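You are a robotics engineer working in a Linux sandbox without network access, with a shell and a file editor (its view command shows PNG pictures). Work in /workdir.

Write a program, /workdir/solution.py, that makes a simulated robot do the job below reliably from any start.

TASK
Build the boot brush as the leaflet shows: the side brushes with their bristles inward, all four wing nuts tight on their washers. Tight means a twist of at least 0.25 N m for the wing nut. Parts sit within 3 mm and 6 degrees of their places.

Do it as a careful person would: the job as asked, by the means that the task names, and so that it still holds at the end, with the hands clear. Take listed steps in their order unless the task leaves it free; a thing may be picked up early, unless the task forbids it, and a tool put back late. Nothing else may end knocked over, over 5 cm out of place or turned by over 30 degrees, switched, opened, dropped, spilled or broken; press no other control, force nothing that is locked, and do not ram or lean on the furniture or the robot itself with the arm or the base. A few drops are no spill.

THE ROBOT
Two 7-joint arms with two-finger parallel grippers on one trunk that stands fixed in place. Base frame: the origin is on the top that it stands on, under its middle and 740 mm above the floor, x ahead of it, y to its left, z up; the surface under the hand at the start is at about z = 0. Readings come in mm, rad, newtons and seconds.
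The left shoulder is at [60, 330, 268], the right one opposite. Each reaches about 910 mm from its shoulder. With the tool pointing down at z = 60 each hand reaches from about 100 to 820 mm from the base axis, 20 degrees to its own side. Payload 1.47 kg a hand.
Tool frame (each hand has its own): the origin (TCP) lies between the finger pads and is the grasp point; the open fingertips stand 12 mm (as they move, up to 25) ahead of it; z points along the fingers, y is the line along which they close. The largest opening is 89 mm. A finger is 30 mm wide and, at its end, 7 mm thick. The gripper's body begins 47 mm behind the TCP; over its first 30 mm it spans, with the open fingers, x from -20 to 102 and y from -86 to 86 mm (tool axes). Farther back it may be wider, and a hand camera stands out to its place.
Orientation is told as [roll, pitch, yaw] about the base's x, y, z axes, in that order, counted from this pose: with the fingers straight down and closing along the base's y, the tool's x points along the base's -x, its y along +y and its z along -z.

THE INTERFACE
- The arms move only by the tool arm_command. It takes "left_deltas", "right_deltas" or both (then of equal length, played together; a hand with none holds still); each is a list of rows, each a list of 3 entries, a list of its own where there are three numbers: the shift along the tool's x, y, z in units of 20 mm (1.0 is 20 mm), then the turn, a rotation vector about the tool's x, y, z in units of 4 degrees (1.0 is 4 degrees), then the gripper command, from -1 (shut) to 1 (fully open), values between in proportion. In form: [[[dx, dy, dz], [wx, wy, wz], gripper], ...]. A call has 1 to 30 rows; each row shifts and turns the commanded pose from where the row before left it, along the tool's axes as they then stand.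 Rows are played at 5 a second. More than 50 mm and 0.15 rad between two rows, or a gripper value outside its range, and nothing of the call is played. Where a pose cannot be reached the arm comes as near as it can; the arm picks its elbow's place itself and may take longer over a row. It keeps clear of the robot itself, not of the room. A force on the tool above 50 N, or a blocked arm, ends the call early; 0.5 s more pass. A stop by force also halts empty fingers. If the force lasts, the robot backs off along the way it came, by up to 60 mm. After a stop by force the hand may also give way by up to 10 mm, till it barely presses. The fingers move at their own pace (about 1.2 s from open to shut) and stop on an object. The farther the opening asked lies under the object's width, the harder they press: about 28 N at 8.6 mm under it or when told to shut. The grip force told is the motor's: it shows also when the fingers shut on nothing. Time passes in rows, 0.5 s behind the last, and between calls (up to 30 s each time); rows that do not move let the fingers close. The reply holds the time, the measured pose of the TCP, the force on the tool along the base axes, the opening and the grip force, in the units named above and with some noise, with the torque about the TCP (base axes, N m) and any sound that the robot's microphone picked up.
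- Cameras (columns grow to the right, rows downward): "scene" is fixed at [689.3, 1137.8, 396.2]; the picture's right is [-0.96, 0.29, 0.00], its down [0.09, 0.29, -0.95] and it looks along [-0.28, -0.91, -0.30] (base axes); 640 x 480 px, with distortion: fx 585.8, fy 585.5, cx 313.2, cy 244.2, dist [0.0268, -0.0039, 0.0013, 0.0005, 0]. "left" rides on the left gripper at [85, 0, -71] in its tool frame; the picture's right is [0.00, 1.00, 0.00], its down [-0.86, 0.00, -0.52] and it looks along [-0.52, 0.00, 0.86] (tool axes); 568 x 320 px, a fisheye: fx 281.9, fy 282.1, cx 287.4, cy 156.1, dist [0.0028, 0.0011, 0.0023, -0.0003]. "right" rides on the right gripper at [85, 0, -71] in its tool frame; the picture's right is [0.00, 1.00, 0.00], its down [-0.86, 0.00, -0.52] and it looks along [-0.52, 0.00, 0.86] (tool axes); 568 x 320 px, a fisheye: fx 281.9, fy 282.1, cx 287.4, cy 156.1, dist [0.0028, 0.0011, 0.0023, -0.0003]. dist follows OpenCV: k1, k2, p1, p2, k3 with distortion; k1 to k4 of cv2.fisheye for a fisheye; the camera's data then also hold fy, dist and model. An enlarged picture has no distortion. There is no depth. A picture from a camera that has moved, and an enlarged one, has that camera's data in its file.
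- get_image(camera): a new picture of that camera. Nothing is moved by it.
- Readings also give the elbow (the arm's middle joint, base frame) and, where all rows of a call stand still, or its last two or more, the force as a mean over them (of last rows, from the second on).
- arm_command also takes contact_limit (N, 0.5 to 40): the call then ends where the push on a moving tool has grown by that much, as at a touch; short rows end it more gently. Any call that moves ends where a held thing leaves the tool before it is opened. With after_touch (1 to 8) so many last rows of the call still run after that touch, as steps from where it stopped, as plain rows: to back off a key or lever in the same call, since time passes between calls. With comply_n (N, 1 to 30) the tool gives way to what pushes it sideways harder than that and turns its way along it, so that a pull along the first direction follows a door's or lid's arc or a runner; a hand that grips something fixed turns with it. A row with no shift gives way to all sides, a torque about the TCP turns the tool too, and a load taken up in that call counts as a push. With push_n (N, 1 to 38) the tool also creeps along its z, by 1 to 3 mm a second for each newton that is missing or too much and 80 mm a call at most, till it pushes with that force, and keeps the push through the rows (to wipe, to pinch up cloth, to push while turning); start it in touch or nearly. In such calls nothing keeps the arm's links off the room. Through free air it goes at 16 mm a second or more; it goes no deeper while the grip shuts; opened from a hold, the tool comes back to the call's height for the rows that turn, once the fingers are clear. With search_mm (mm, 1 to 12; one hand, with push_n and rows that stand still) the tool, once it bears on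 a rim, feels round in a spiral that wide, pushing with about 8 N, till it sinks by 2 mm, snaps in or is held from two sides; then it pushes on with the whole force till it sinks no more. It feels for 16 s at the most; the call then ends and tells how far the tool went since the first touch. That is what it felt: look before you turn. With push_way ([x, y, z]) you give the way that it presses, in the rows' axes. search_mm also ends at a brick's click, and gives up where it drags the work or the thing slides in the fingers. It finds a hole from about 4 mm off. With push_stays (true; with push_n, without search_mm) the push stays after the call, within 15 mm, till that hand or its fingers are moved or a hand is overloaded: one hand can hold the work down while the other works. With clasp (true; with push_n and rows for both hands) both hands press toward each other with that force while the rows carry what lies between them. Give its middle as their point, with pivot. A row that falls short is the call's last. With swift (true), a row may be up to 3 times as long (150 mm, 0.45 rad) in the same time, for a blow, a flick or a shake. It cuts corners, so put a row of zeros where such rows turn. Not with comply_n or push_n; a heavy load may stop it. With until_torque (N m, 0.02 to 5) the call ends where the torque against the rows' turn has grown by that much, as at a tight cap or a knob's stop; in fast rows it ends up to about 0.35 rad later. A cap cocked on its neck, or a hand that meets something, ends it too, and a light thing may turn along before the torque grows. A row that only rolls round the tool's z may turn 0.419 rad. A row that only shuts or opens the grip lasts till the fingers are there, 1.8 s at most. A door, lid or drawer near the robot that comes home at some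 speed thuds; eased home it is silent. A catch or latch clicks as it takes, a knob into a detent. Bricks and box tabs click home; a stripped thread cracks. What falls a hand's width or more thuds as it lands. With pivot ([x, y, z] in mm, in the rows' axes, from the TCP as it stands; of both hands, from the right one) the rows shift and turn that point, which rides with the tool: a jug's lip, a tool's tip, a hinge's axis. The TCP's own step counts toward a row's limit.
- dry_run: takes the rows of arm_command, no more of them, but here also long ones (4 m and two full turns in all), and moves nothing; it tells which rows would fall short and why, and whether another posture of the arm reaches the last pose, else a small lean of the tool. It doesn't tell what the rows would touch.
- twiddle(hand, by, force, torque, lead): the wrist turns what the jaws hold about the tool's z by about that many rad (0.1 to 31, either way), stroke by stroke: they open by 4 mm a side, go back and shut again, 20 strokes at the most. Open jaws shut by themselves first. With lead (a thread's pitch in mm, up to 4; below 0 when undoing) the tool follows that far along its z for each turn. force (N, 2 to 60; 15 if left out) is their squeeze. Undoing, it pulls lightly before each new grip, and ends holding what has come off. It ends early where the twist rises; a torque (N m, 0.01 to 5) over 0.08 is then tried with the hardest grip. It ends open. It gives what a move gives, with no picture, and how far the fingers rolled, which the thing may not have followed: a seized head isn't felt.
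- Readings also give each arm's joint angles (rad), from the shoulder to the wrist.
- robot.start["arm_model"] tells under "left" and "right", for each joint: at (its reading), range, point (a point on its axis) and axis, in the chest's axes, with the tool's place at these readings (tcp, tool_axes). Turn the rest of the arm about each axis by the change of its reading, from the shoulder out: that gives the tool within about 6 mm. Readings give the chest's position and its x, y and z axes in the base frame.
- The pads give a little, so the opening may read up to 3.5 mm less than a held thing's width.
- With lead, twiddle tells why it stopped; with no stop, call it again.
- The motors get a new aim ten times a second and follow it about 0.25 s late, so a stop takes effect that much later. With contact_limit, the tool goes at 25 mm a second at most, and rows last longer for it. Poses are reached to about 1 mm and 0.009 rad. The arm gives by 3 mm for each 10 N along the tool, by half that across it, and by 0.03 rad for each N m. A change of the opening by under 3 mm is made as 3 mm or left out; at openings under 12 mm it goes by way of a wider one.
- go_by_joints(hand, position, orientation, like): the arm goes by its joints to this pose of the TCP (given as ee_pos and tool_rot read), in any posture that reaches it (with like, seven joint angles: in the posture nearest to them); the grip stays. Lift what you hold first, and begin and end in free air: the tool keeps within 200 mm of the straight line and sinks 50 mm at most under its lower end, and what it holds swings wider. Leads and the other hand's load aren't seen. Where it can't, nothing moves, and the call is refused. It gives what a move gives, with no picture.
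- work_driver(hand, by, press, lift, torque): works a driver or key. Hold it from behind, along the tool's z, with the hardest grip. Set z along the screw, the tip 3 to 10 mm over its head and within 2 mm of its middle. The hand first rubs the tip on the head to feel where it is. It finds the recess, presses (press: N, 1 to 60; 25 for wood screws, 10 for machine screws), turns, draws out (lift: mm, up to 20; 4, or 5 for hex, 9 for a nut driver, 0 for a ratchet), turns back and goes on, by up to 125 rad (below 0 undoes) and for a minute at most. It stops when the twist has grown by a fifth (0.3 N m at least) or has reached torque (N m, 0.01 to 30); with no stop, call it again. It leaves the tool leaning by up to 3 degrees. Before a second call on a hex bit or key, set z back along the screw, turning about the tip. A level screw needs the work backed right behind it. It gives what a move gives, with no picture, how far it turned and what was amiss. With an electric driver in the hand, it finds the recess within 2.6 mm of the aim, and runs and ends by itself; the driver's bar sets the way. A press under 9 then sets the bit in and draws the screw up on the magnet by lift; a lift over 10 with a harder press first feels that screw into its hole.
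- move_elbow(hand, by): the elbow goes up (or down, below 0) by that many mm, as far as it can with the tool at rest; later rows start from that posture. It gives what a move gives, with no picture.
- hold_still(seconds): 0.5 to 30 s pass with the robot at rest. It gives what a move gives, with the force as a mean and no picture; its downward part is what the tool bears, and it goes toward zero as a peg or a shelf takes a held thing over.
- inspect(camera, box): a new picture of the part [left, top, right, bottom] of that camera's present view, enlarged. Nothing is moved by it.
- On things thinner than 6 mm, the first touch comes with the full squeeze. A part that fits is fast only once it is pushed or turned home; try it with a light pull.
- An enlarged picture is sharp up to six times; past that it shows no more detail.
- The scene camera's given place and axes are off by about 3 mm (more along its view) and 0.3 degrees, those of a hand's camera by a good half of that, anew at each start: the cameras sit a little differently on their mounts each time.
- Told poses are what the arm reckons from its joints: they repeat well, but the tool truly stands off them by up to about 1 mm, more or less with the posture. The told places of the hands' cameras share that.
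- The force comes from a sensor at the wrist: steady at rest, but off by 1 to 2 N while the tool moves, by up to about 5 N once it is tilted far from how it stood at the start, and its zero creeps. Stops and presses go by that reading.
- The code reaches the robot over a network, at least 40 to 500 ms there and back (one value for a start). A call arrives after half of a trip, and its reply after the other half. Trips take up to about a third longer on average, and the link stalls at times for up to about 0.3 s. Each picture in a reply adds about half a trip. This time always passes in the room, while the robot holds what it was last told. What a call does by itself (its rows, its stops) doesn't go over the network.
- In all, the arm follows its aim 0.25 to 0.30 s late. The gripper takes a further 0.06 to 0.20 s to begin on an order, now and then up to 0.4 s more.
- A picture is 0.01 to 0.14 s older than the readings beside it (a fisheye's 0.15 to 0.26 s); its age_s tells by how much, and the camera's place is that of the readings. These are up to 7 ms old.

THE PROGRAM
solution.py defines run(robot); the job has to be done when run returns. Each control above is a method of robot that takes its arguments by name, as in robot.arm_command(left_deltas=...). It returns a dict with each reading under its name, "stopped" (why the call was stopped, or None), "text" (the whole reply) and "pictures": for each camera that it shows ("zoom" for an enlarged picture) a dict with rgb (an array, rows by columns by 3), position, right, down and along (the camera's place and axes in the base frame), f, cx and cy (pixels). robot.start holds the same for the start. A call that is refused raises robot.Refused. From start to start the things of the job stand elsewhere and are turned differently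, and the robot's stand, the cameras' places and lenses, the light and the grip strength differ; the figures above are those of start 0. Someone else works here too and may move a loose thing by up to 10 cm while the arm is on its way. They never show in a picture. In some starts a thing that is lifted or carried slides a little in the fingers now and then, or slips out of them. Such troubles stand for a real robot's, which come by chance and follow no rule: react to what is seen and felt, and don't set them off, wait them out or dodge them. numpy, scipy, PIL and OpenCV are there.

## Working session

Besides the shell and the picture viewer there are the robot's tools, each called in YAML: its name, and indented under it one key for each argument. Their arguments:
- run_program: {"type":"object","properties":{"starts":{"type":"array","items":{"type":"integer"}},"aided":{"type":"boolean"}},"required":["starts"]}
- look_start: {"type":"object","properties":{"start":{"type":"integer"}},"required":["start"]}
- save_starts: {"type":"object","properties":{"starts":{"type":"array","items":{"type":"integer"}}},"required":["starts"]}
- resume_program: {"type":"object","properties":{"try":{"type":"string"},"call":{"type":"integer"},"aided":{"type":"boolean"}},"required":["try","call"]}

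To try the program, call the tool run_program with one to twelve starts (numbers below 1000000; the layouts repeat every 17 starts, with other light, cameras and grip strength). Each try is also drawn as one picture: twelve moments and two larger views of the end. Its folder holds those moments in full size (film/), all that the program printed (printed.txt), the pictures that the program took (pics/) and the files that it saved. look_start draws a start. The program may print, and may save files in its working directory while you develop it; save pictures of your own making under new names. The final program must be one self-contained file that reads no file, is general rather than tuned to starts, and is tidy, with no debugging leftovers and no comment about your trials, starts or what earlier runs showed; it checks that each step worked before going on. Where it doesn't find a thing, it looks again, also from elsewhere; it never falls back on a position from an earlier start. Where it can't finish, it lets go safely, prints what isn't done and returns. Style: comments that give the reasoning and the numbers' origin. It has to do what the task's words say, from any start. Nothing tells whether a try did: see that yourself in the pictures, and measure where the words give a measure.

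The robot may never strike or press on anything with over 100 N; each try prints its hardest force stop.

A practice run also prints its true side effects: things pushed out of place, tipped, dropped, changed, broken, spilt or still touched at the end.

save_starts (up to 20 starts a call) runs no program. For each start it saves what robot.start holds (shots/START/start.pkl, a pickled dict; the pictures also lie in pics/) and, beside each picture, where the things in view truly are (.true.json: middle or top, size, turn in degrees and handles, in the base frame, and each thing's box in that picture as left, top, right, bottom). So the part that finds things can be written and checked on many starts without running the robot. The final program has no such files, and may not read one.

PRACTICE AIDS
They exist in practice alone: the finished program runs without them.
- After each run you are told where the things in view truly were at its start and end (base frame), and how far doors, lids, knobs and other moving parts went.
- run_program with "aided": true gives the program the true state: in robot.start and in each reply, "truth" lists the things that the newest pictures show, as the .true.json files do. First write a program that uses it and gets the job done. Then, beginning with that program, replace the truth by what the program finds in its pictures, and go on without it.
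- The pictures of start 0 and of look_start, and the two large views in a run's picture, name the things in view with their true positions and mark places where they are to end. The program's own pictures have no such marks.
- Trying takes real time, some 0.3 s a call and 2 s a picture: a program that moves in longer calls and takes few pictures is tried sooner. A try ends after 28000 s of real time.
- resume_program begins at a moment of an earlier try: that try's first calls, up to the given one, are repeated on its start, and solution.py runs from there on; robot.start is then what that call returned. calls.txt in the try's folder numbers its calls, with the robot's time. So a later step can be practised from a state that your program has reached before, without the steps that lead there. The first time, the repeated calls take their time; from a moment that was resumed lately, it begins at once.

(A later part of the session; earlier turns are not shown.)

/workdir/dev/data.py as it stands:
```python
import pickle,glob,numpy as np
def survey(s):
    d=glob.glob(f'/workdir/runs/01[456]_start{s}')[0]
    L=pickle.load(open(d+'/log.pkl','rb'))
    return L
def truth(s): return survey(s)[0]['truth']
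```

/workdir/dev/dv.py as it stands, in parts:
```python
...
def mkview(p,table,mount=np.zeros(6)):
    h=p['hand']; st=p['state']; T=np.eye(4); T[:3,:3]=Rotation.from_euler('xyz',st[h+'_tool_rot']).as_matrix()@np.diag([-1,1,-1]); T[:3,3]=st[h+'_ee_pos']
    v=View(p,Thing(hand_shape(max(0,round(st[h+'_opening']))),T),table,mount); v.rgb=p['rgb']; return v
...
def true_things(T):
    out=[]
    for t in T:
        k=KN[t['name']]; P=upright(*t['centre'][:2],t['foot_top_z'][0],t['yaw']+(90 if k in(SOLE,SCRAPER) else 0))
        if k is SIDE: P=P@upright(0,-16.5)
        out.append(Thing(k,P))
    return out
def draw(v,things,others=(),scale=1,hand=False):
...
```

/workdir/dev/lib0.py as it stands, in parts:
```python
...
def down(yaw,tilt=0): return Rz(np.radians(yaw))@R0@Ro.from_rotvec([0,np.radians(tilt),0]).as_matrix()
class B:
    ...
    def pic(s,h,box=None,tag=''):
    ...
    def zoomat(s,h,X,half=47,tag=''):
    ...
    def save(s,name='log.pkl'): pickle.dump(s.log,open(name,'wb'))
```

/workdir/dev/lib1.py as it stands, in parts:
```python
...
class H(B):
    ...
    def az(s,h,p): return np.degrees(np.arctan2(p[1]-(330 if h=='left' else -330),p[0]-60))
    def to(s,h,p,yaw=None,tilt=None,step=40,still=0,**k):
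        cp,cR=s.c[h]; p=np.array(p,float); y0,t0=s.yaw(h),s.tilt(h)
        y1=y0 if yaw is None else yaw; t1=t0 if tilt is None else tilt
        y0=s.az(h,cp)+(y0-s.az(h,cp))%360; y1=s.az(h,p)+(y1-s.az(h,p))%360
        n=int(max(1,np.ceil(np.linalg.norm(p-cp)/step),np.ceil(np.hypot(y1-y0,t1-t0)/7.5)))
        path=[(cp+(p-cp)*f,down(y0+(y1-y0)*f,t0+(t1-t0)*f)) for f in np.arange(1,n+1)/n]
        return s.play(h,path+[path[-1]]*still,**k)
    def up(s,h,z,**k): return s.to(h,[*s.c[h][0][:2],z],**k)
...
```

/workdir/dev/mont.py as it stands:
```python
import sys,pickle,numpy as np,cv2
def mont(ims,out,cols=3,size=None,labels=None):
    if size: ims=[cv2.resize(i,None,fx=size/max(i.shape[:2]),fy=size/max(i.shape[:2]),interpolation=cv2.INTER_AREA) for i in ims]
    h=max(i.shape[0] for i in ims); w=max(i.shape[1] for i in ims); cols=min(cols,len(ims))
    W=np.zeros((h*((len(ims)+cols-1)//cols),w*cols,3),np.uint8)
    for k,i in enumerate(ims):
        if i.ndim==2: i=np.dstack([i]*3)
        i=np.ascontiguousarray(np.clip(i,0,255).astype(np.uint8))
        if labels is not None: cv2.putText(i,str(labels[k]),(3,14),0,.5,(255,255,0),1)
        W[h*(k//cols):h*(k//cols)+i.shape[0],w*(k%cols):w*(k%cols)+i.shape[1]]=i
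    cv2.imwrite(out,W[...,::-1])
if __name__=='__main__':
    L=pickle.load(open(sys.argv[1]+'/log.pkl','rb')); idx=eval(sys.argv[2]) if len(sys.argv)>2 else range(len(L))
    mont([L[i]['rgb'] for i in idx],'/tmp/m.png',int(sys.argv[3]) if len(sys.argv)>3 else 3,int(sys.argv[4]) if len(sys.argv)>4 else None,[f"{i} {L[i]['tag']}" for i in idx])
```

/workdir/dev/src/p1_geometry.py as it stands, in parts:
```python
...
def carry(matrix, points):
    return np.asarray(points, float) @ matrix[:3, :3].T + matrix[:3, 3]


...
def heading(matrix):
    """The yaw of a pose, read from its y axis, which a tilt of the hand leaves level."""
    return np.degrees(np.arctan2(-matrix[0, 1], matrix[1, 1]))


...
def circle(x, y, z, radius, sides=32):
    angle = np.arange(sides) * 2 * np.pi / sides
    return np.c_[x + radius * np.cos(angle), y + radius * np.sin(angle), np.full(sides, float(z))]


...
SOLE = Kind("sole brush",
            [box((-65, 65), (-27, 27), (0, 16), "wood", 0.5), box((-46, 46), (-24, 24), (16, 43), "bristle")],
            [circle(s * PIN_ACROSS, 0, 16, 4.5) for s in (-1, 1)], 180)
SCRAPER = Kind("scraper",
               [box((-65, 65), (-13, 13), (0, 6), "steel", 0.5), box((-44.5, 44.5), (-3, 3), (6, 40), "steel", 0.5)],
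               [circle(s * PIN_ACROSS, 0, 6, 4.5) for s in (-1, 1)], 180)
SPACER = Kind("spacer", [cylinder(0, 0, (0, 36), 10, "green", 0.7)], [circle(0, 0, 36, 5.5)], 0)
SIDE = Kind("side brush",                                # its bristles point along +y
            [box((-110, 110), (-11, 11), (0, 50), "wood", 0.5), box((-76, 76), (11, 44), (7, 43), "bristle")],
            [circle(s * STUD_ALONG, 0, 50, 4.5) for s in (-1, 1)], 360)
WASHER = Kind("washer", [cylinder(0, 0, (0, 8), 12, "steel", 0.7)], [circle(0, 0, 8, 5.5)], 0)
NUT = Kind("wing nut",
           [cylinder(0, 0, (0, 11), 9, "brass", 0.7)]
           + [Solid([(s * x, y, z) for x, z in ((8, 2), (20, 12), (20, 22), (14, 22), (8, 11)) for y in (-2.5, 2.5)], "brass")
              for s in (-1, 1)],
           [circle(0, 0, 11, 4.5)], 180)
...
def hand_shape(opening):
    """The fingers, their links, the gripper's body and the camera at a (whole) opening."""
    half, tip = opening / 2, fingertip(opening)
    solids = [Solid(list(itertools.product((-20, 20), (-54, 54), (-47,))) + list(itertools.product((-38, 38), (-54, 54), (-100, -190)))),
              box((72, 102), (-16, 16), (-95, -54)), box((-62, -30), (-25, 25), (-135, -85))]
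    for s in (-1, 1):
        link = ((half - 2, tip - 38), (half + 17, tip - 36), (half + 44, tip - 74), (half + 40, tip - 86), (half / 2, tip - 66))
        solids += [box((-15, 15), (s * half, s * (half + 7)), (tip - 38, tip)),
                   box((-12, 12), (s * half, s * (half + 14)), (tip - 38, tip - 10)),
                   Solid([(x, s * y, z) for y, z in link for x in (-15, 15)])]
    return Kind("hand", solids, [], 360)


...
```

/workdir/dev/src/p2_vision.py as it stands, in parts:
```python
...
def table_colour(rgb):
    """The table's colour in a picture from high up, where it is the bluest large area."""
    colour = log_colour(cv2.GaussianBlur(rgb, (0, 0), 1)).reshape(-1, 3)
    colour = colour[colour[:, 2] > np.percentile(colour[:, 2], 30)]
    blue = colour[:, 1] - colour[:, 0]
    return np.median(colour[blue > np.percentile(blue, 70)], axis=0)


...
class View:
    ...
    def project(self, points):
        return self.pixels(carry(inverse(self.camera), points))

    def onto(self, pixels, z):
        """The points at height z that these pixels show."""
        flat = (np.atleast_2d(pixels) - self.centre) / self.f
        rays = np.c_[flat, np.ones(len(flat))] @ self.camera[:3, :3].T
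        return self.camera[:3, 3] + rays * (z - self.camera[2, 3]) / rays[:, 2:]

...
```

View /tmp/m.png

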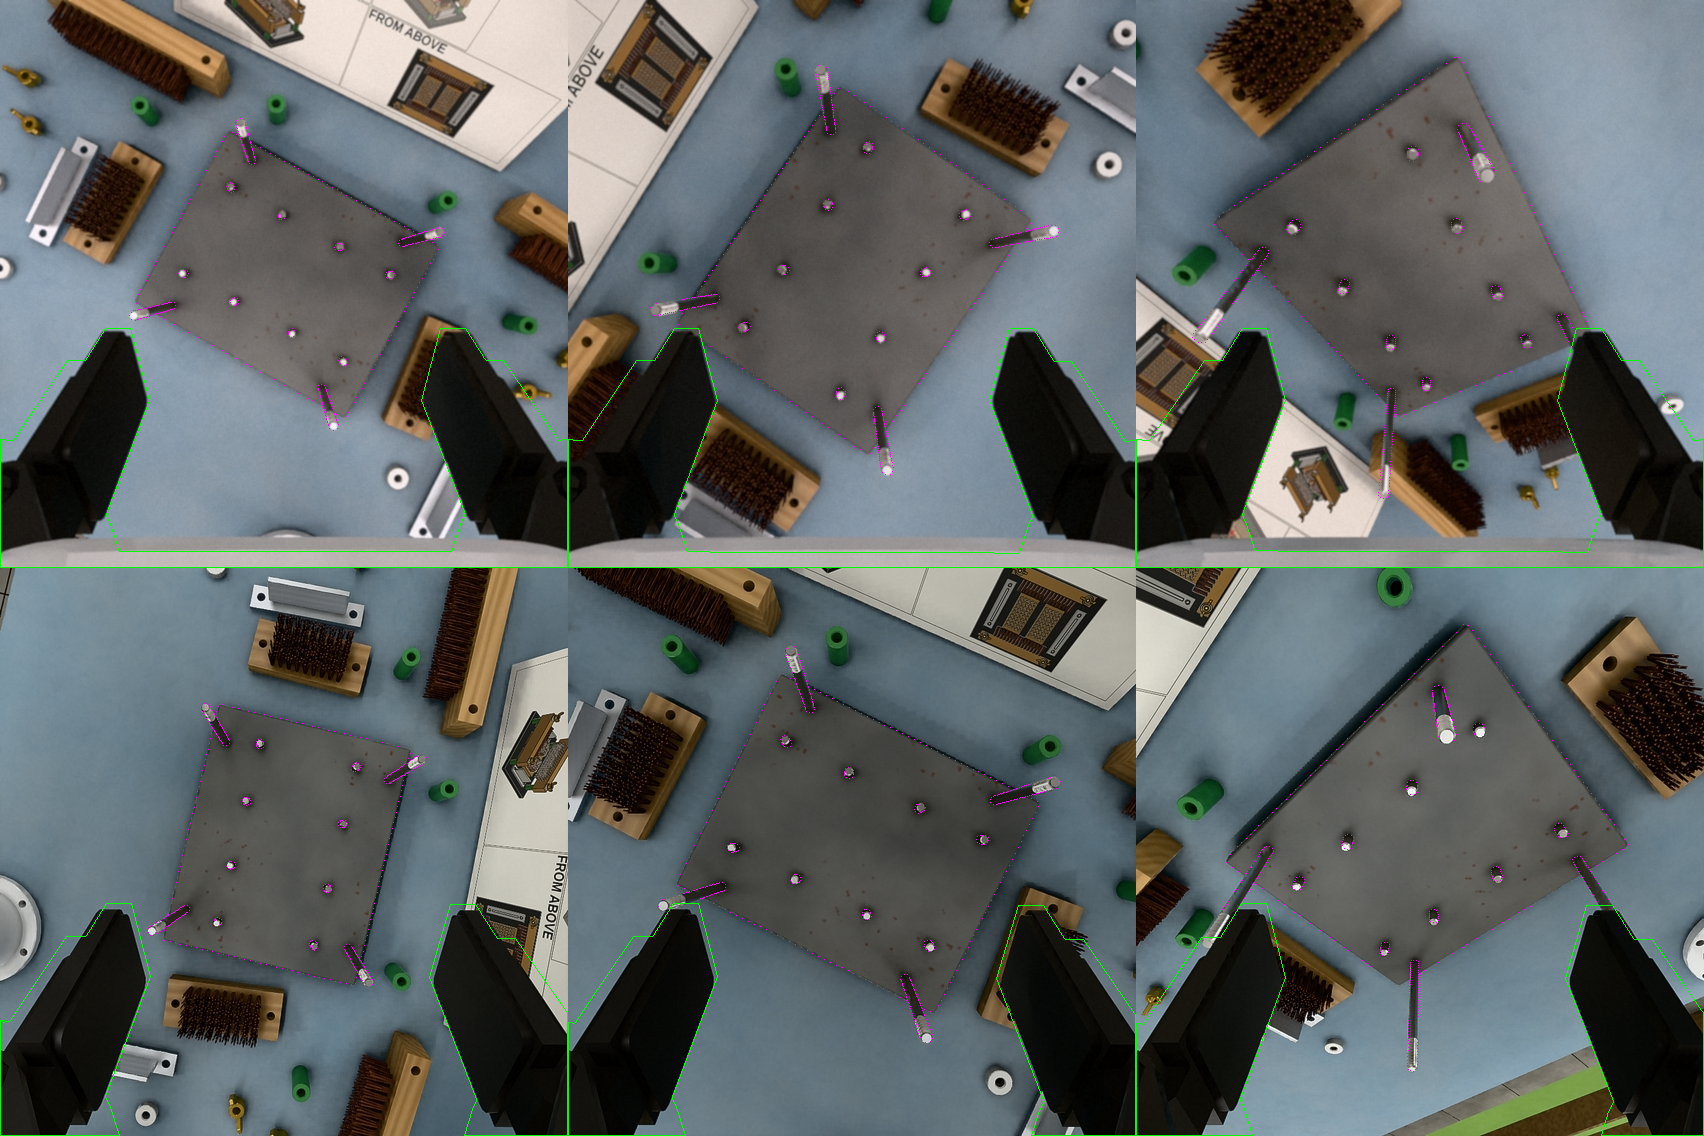

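```bash
cd /workdir; sed -i 's/box((-12, 12), (s \* half, s \* (half + 14)), (tip - 38, tip - 10))/box((-9, 9), (s * half, s * (half + 14)), (tip - 38, tip - 10))/; s/list(itertools.product((-20, 20), (-54, 54), (-47,)))/list(itertools.product((-22, 22), (-54, 54), (-46,)))/' dev/src/p1_geometry.py
cat > /tmp/t.py <<'E'
exec(open('/workdir/dev/dv.py').read())
L=survey(0); tab=table_colour(L[6]['rgb']); m=np.array([-0.3,1.3,-3.08,-0.07,-0.09,0.09])
A=pickle.load(open('runs/008_start0/log.pkl','rb')); Bq=pickle.load(open('runs/010_start0/log.pkl','rb'))
out=[]
for p,k in [(A[0],SOLE),(A[6],SCRAPER),(A[12],SPACER),(A[24],SIDE),(Bq[0],WASHER),(Bq[6],NUT)]:
    v=mkview(p,tab,m); T=true_things(p['truth']); c=v.onto(v.size/2,10)[0]
    t=min([t for t in T if t.kind is k],key=lambda t:np.linalg.norm(t.middle-c))
    r,sh=fit(t,[v],[],[3,3,0,0,0,3 if k.symmetry else 0],4); r2,_=fit(t,[v],[],[3,3,3,0,0,3 if k.symmetry else 0],4)
    print(k.name,(r.pose-t.pose)[:3,3],(r2.pose-t.pose)[:3,3],heading(r.pose)-heading(t.pose),sh)
    out.append(draw(v,[r],(),1.1))
mont(out,'/tmp/m.png',3)
E
python3 /tmp/t.py
```

```text
sole brush [ 0.41 -0.07 -0.  ] [ 0.47 -0.12 -0.71] 0.13746991913322404 1.0
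scraper [-0.02  0.07  0.  ] [-0.02  0.08  0.06] -0.3298108734972516 1.0
spacer [ 0.58  0.68 -0.  ] [ 0.21  0.32 -0.88] -2.88578434037845e-07 0.8376068376068376
side brush [-2.19  2.55  0.  ] [-3.08  2.07  1.82] -0.03622752856730216 0.6190476190476191
washer [ 0.35 -0.06  0.  ] [0.77 0.34 0.98] 1.816416386191122e-07 0.9849624060150376
wing nut [ 0.67 -0.42 -0.  ] [ 0.34 -0.9  -1.12] 0.004141442454823618 0.7792207792207793
```

View /tmp/m.png

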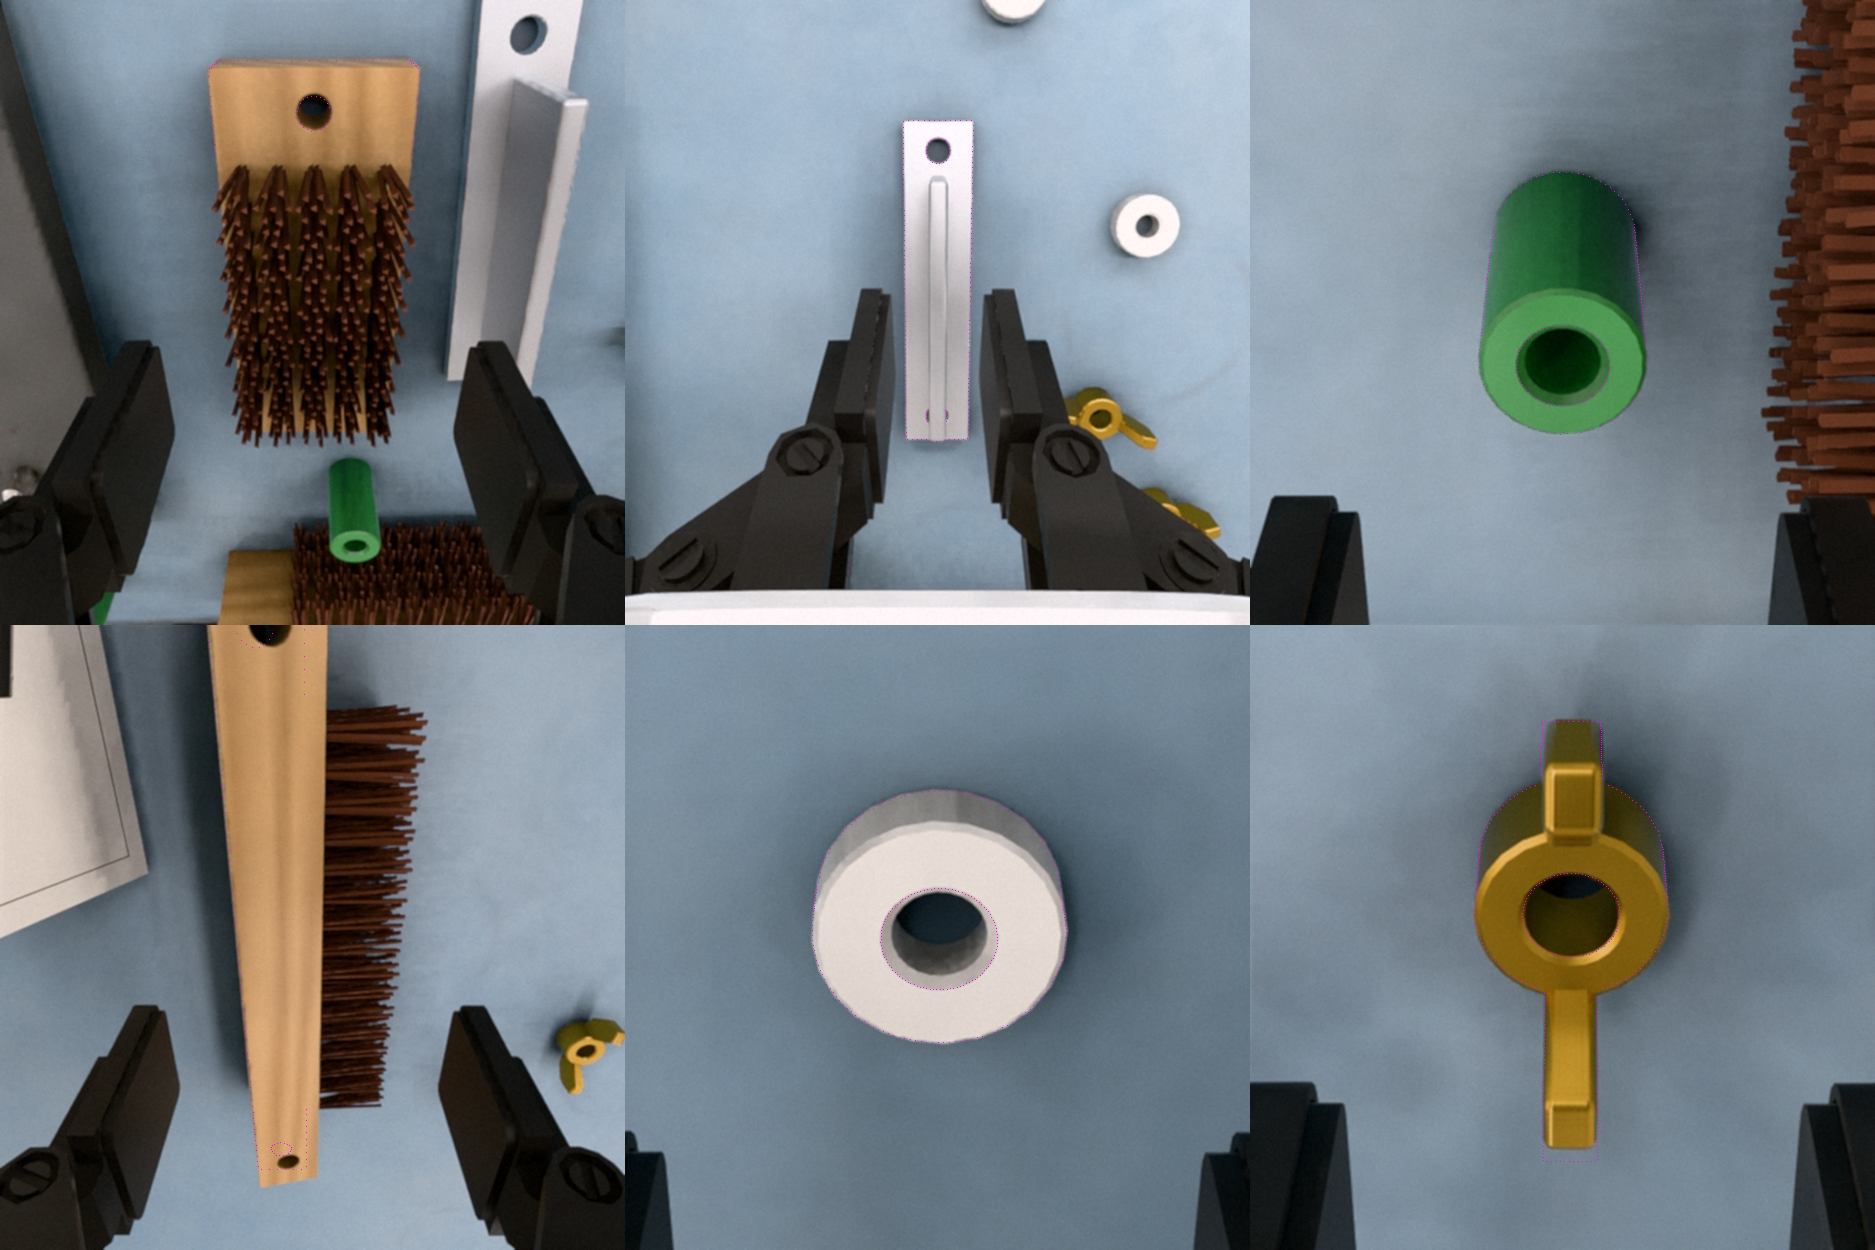

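```bash
cd /workdir; cat > /tmp/e.py <<'E'
def run(robot):
    b=H(robot)
    T=robot.get_image(camera='scene')['truth']; tr=T[0]
    c=np.array(tr['centre'][:2])
    for h in('left','right'): b.up(h,370)
    b.to('right',[300,-300,370],190,0)
    def view(h,at,z,psi,tilt,tag,half=160):
        at=np.array(at,float); p=at.copy()
        for _ in range(4):
            yaw=b.az(h,p)+psi; R=down(yaw,tilt); al=R@[-.516,0,.8566]
            p=at+al*(z-at[2])/al[2]-R@[85,0,-71]
        b.to(h,p,yaw,tilt,still=2)
        b.pic(h,[287-half,157-min(half,156),287+half,157+half],tag)
    for z,psi,t in((450,180,31),(380,90,31),(300,40,0),(380,270,31),(300,200,0)): view('left',[*c,0],z,psi,t,'c')
    for name,z,half in(('wing nut',190,47),('thick washer',190,47),('mud scraper',230,110),('sole brush',230,110),('side brush',290,150),('green spacer',280,47)):
        t=[t for t in T if t['name']==name][0]
        if name=='green spacer': t=[t for t in T if t['name']==name][1]
        b.up('left',250)
        for psi,tilt in((30,0),(75,31),(120,-15),(165,0),(210,31),(255,-15),(300,0),(330,15)):
            view('left',t['centre'],z,psi,tilt,name,half)
    b.up('left',300)
    for psi,tilt in((30,0),(120,-10),(210,10),(300,0)):
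        view('left',[*c,22],290,psi,tilt,'base')
        for du,dv in((95,92),(-95,92),(95,-92),(-95,-92)):
            X=[c[0]+(du-dv)*.7071,c[1]+(du+dv)*.7071,80]; b.zoomat('left',X,70,'base')
    b.save()
E
cat dev/lib0.py dev/lib1.py /tmp/e.py > solution.py
```

```text
(no output)
```

run_program:
  starts: [17]
  aided: true

```text
start 17: the program ran to its end; ended at 262 s after 148 calls; force stops 2, the hardest at 60 N; side effects: none; picture: runs/017_start17/film.png
truly, at the start (base frame, mm): boot brush base middle [407.0, 230.0, 66.0], turned -135.0 degrees; sole brush middle [540.0, 398.0, 22.0], turned -136.0 degrees; mud scraper middle [571.0, 452.0, 20.0], turned -132.0 degrees; side brush middle [701.0, 326.0, 25.0], turned 46.0 degrees; sole brush middle [249.0, 109.0, 22.0], turned -129.0 degrees; mud scraper middle [117.0, 125.0, 20.0], turned -133.0 degrees; side brush middle [317.0, -91.0, 25.0], turned 41.0 degrees; green spacer middle [587.0, 189.0, 18.0], turned -129.0 degrees; thick washer middle [506.0, 547.0, 4.0], turned -132.0 degrees; green spacer middle [626.0, 331.0, 18.0], turned -157.0 degrees; thick washer middle [606.0, 528.0, 4.0], turned -127.0 degrees; green spacer middle [435.0, 40.0, 18.0], turned -122.0 degrees; thick washer middle [107.0, 50.0, 4.0], turned -125.0 degrees; green spacer middle [281.0, -5.0, 18.0], turned -111.0 degrees; thick washer middle [145.0, 172.0, 4.0], turned -157.0 degrees; wing nut middle [708.0, 455.0, 11.0], turned -122.0 degrees
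truly, at the end (base frame, mm): boot brush base middle [392.0, 221.0, 66.0], turned -138.0 degrees; sole brush middle [506.0, 375.0, 22.0], turned -131.0 degrees; mud scraper middle [465.0, 520.0, 20.0], turned 172.0 degrees; side brush middle [701.0, 326.0, 25.0], turned 46.0 degrees; sole brush middle [249.0, 109.0, 22.0], turned -129.0 degrees; mud scraper middle [117.0, 125.0, 20.0], turned -133.0 degrees; side brush middle [317.0, -91.0, 25.0], turned 41.0 degrees; green spacer middle [587.0, 189.0, 18.0], turned -129.0 degrees; thick washer middle [528.0, 551.0, 4.0], turned -142.0 degrees; green spacer middle [626.0, 331.0, 18.0], turned -157.0 degrees; thick washer middle [604.0, 521.0, 4.0], turned -132.0 degrees; green spacer middle [435.0, 40.0, 18.0], turned -122.0 degrees; thick washer middle [107.0, 50.0, 4.0], turned -125.0 degrees; green spacer middle [281.0, -5.0, 18.0], turned -111.0 degrees; thick washer middle [145.0, 172.0, 4.0], turned -157.0 degrees; wing nut middle [708.0, 455.0, 11.0], turned -122.0 degrees
STOP stopped in row 6 (left hand): the force on the tool passed its limit at 60 N (the readings are from after the 
STOP stopped in row 6 (left hand): the force on the tool passed its limit at 55 N (the readings are from after the
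```

View /workdir/runs/017_start17/film.png

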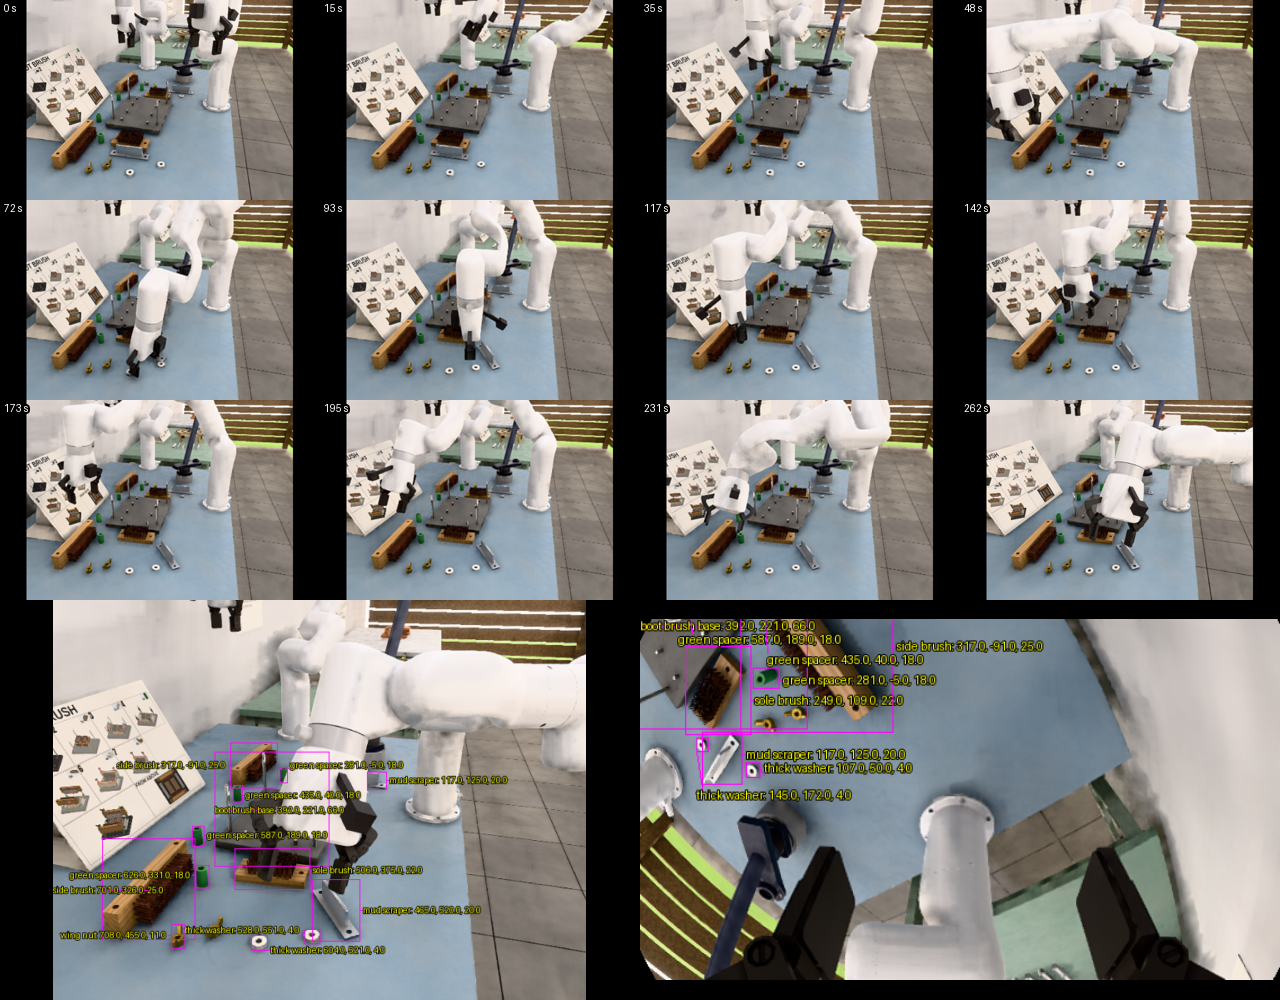

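```bash
cd /workdir; python3 - <<'E'
import pickle,numpy as np
L=pickle.load(open('runs/017_start17/log.pkl','rb'))
for i,p in enumerate(L[:32]):
    s=p['state']; print(i,p['tag'],s['time_s'],s['left_ee_pos'],np.degrees(s['left_tool_rot']).round(),s['left_joint angles'],s['stopped'])
E
sed -n 18,60p runs/017_start17/calls.txt | cut -c1-150
```

```text
0 c 14.8 [372.1, 239.7, 345.1] [  0.  31. 164.] [0.466, -0.993, -0.126, 2.648, -0.188, 0.951, 0.159] None
1 c 18.8 [413.4, 265.4, 275.6] [ 0. 31. 80.] [1.262, -0.892, -1.084, 2.292, -0.234, 1.276, -1.342] None
2 c 22.4 [314.1, 206.5, 229.1] [ 0. -0. 14.] [1.447, -0.981, -0.757, 2.573, -0.618, 1.428, -1.834] None
3 c 31.3 [393.6, 196.5, 275.9] [  -0.   31. -112.] [0.202, -0.346, 0.438, 2.278, -0.393, 1.332, 1.923] None
4 c 34.8 [501.5, 244.6, 229.0] [   0.   -0. -171.] [0.288, -0.063, -0.096, 2.107, -0.003, 1.1, 0.349] None
5 wing nut 41.4 [690.6, 440.7, 119.1] [ 0.  0. 40.] [-0.175, 0.688, 0.002, 1.381, -0.003, 1.075, -2.616] None
6 wing nut 44.7 [708.8, 491.7, 85.7] [ 0. 31. 89.] [-0.447, 1.147, 0.082, 0.721, 0.415, 1.518, -2.061] None
7 wing nut 47.7 [750.8, 395.8, 137.9] [ -0. -10. 121.] [0.01, 1.223, -0.25, 0.384, 0.072, 1.623, -1.117] None
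8 wing nut 50.9 [730.3, 463.9, 107.6] [  4.   3. 172.] [-0.065, 0.883, -0.269, 1.11, 0.312, 1.164, -0.503] None
9 wing nut 54.2 [680.2, 443.3, 72.8] [   6.   30. -141.] [0.41, 0.623, -0.541, 2.012, 0.503, 0.106, 0.195] None
10 wing nut 57.8 [707.1, 553.9, 124.5] [  3. -19. -91.] [-0.253, 1.101, -0.518, 0.721, 0.761, 1.555, 0.935] None
11 wing nut 60.6 [693.1, 485.0, 104.6] [ -1.  -5. -51.] [0.237, 0.888, -0.778, 1.323, 0.719, 1.187, 1.634] None
12 wing nut 63.3 [719.5, 459.7, 87.9] [ -3.  11. -24.] [-0.023, 1.318, -0.763, 0.419, 0.641, 1.693, 2.419] None
13 thick washer 74.1 [533.3, 539.2, 15.8] [ 2.  4. 86.] [-0.518, 0.524, 0.093, 1.984, 0.0, 0.7, -2.084] stopped in row 6 (left hand): the force on the tool passed its limit at 60 N (the readings are from after the stop); the commanded pose is now the measured one
14 thick washer 76.4 [554.7, 573.2, 18.1] [  1.  26. 101.] [-0.784, 0.714, 0.22, 1.691, 0.321, 0.974, -2.194] stopped in row 6 (left hand): the force on the tool passed its limit at 55 N (the readings are from after the stop); the commanded pose is now the measured one
15 thick washer 79.6 [616.8, 439.3, 91.1] [ -0. -14. 137.] [-0.028, 0.593, -0.117, 1.609, -0.15, 1.103, -0.805] None
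16 thick washer 82.9 [576.8, 507.8, 66.7] [  -0.    0. -170.] [-0.117, 0.468, -0.23, 1.923, 0.147, 0.759, -0.257] None
17 thick washer 86.1 [528.5, 474.2, 32.5] [   0.   31. -126.] [0.764, 0.567, -0.887, 2.494, 0.194, -0.068, 0.778] None
18 thick washer 89.8 [516.4, 589.2, 90.6] [  1. -15. -69.] [0.042, 0.518, -0.738, 1.906, 0.712, 1.037, 0.866] None
19 thick washer 92.6 [527.0, 517.5, 66.0] [  0.  -0. -32.] [0.51, 0.56, -0.946, 2.075, 0.632, 0.815, 1.773] None
20 thick washer 95.3 [559.9, 501.7, 46.4] [ 0. 15. -5.] [0.447, 0.874, -0.942, 1.686, 0.604, 1.199, 2.37] None
21 mud scraper 107.8 [583.2, 380.5, 106.8] [ 0. -0. 41.] [0.106, 0.335, -0.215, 1.986, 0.093, 0.824, -2.58] None
22 mud scraper 111.0 [613.3, 444.4, 73.2] [-0. 31. 92.] [-0.216, 0.656, -0.215, 1.62, 0.686, 1.194, -2.304] None
23 mud scraper 114.2 [677.2, 308.3, 132.1] [ -0. -15. 122.] [0.445, 0.794, -0.522, 1.258, 0.15, 1.312, -1.018] None
24 mud scraper 117.5 [656.1, 406.3, 107.6] [  0.   0. 177.] [0.393, 0.665, -0.66, 1.614, 0.464, 1.016, -0.459] None
25 mud scraper 120.7 [587.5, 384.1, 73.4] [   0.   31. -139.] [1.068, 0.628, -1.002, 2.33, 0.627, 0.129, 0.367] None
26 mud scraper 124.6 [592.7, 523.5, 131.5] [  0. -15. -79.] [0.314, 0.712, -0.988, 1.655, 0.859, 1.304, 0.838] None
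27 mud scraper 127.4 [584.0, 436.6, 106.5] [  0.  -0. -43.] [0.815, 0.778, -1.216, 1.895, 0.841, 1.087, 1.649] None
28 mud scraper 129.8 [618.1, 407.0, 87.4] [  0.  15. -17.] [0.661, 1.056, -1.171, 1.461, 0.782, 1.445, 2.285] None
29 sole brush 142.3 [551.1, 331.1, 106.7] [ 0.  0. 36.] [0.456, 0.258, -0.473, 2.124, 0.164, 0.792, -2.637] None
30 sole brush 145.7 [586.0, 390.0, 73.6] [-0. 31. 87.] [0.07, 0.583, -0.447, 1.787, 0.81, 1.201, -2.41] None
31 sole brush 149.0 [634.4, 250.1, 132.0] [ -0. -15. 116.] [0.745, 0.709, -0.721, 1.494, 0.236, 1.234, -1.08] None
18 41.7 s inspect
19 44.7 s arm_command
20 45.0 s inspect
21 47.7 s arm_command
22 48.0 s inspect
23 50.9 s arm_command
24 51.2 s inspect
25 54.2 s arm_command
26 54.4 s inspect
27 57.8 s arm_command
28 58.1 s inspect
29 60.6 s arm_command
30 60.9 s inspect
31 63.3 s arm_command
32 63.6 s inspect
33 65.4 s arm_command
34 72.2 s arm_command
35 74.1 s arm_command
36 74.4 s inspect
37 76.4 s arm_command
38 76.6 s inspect
39 79.6 s arm_command
40 79.9 s inspect
41 82.9 s arm_command
42 83.2 s inspect
43 86.1 s arm_command
44 86.4 s inspect
45 89.8 s arm_command
46 90.0 s inspect
47 92.6 s arm_command
48 92.9 s inspect
49 95.3 s arm_command
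50 95.6 s inspect
51 97.3 s arm_command
52 104.1 s arm_command
53 107.8 s arm_command
54 108.0 s inspect
55 111.0 s arm_command
56 111.3 s inspect
57 114.2 s arm_command
58 114.5 s inspect
59 117.5 s arm_command
60 117.8 s inspect
```

```bash
cd /workdir; cat > /tmp/t.py <<'E'
exec(open('/workdir/dev/dv.py').read())
L=pickle.load(open('runs/006_start0/log.pkl','rb'))
out=[]
for i in(0,1,2,7,11):
    p=dict(L[i]); p['hand']='left'; v=mkview(p,np.zeros(3)); im=cv2.resize(p['rgb'],None,fx=1.4,fy=1.4)
    for s in v.hand.kind.solids:
        q=v.project(carry(v.hand.pose,s.corners))*1.4; cv2.polylines(im,[cv2.convexHull(q.astype(np.int32))],True,(0,255,0),1)
    out.append(im)
mont(out[:4],'/tmp/m.png',2)
E
python3 /tmp/t.py
```

```text
(no output)
```

View /tmp/m.png

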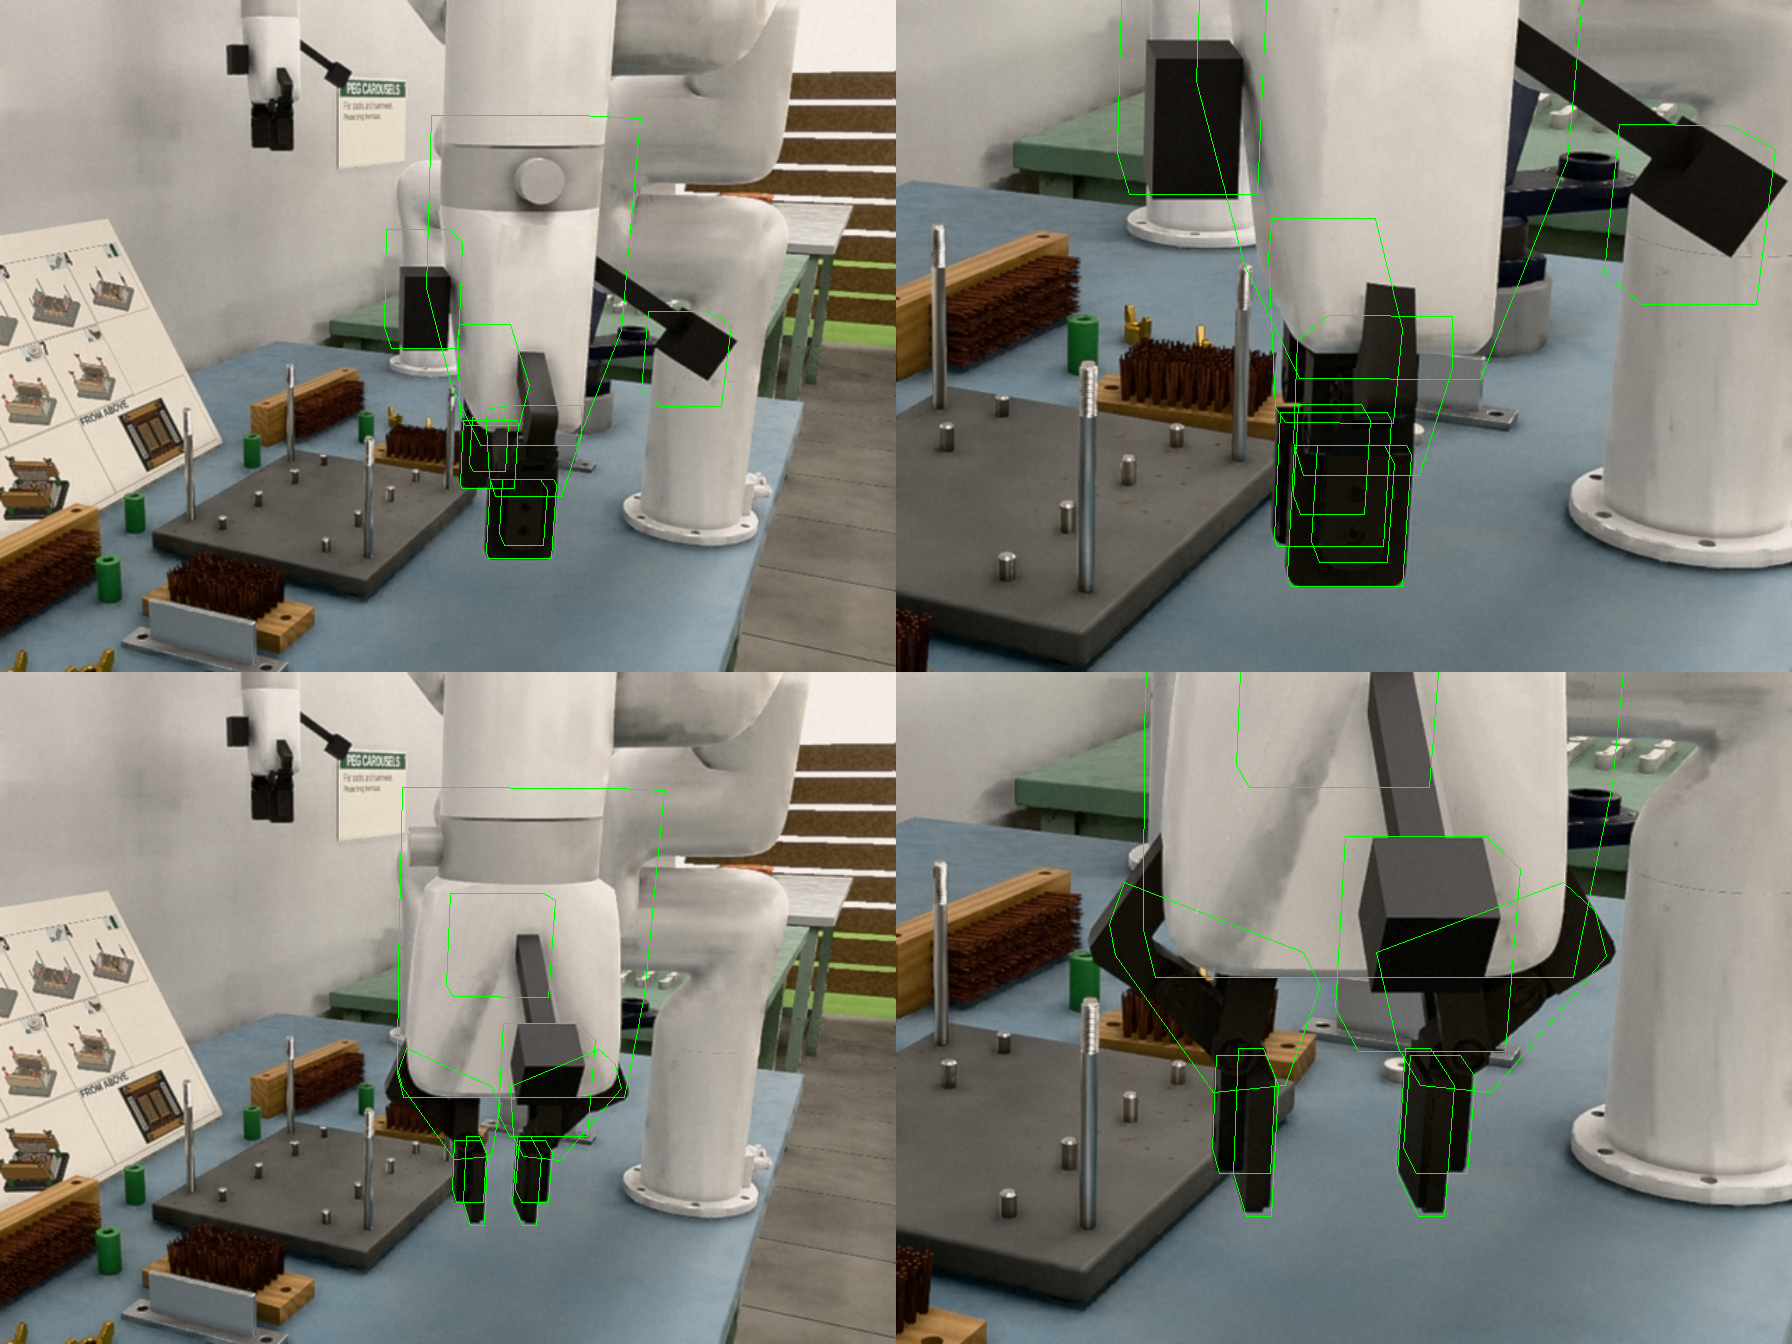

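```bash
cd /workdir; cat > /tmp/t.py <<'E'
exec(open('/workdir/dev/dv.py').read())
L=survey(9); out=[]
def grid(v,z=0,sc=1.5):
    im=cv2.resize(v.rgb,None,fx=sc,fy=sc)
    for r,zz,c in((50,0,(0,255,0)),(50,50,(255,255,0)),(50,100,(255,0,0))):
        cv2.polylines(im,[(v.project(circle(0,0,zz,r))*sc).astype(np.int32)],True,c,1)
    for r,zz,c in((63,0,(0,255,0)),(50,150,(255,0,0))):
        cv2.polylines(im,[(v.project(circle(60,330,zz,r))*sc).astype(np.int32)],True,c,1)
    return im
out.append(grid(mkview(L[12],np.zeros(3))))
L3=pickle.load(open('runs/003_start0/log.pkl','rb'))
for i in (5,7,9): out.append(grid(mkview(L3[i],np.zeros(3))))
mont(out,'/tmp/m.png',2)
E
python3 /tmp/t.py
```

```text
(no output)
```

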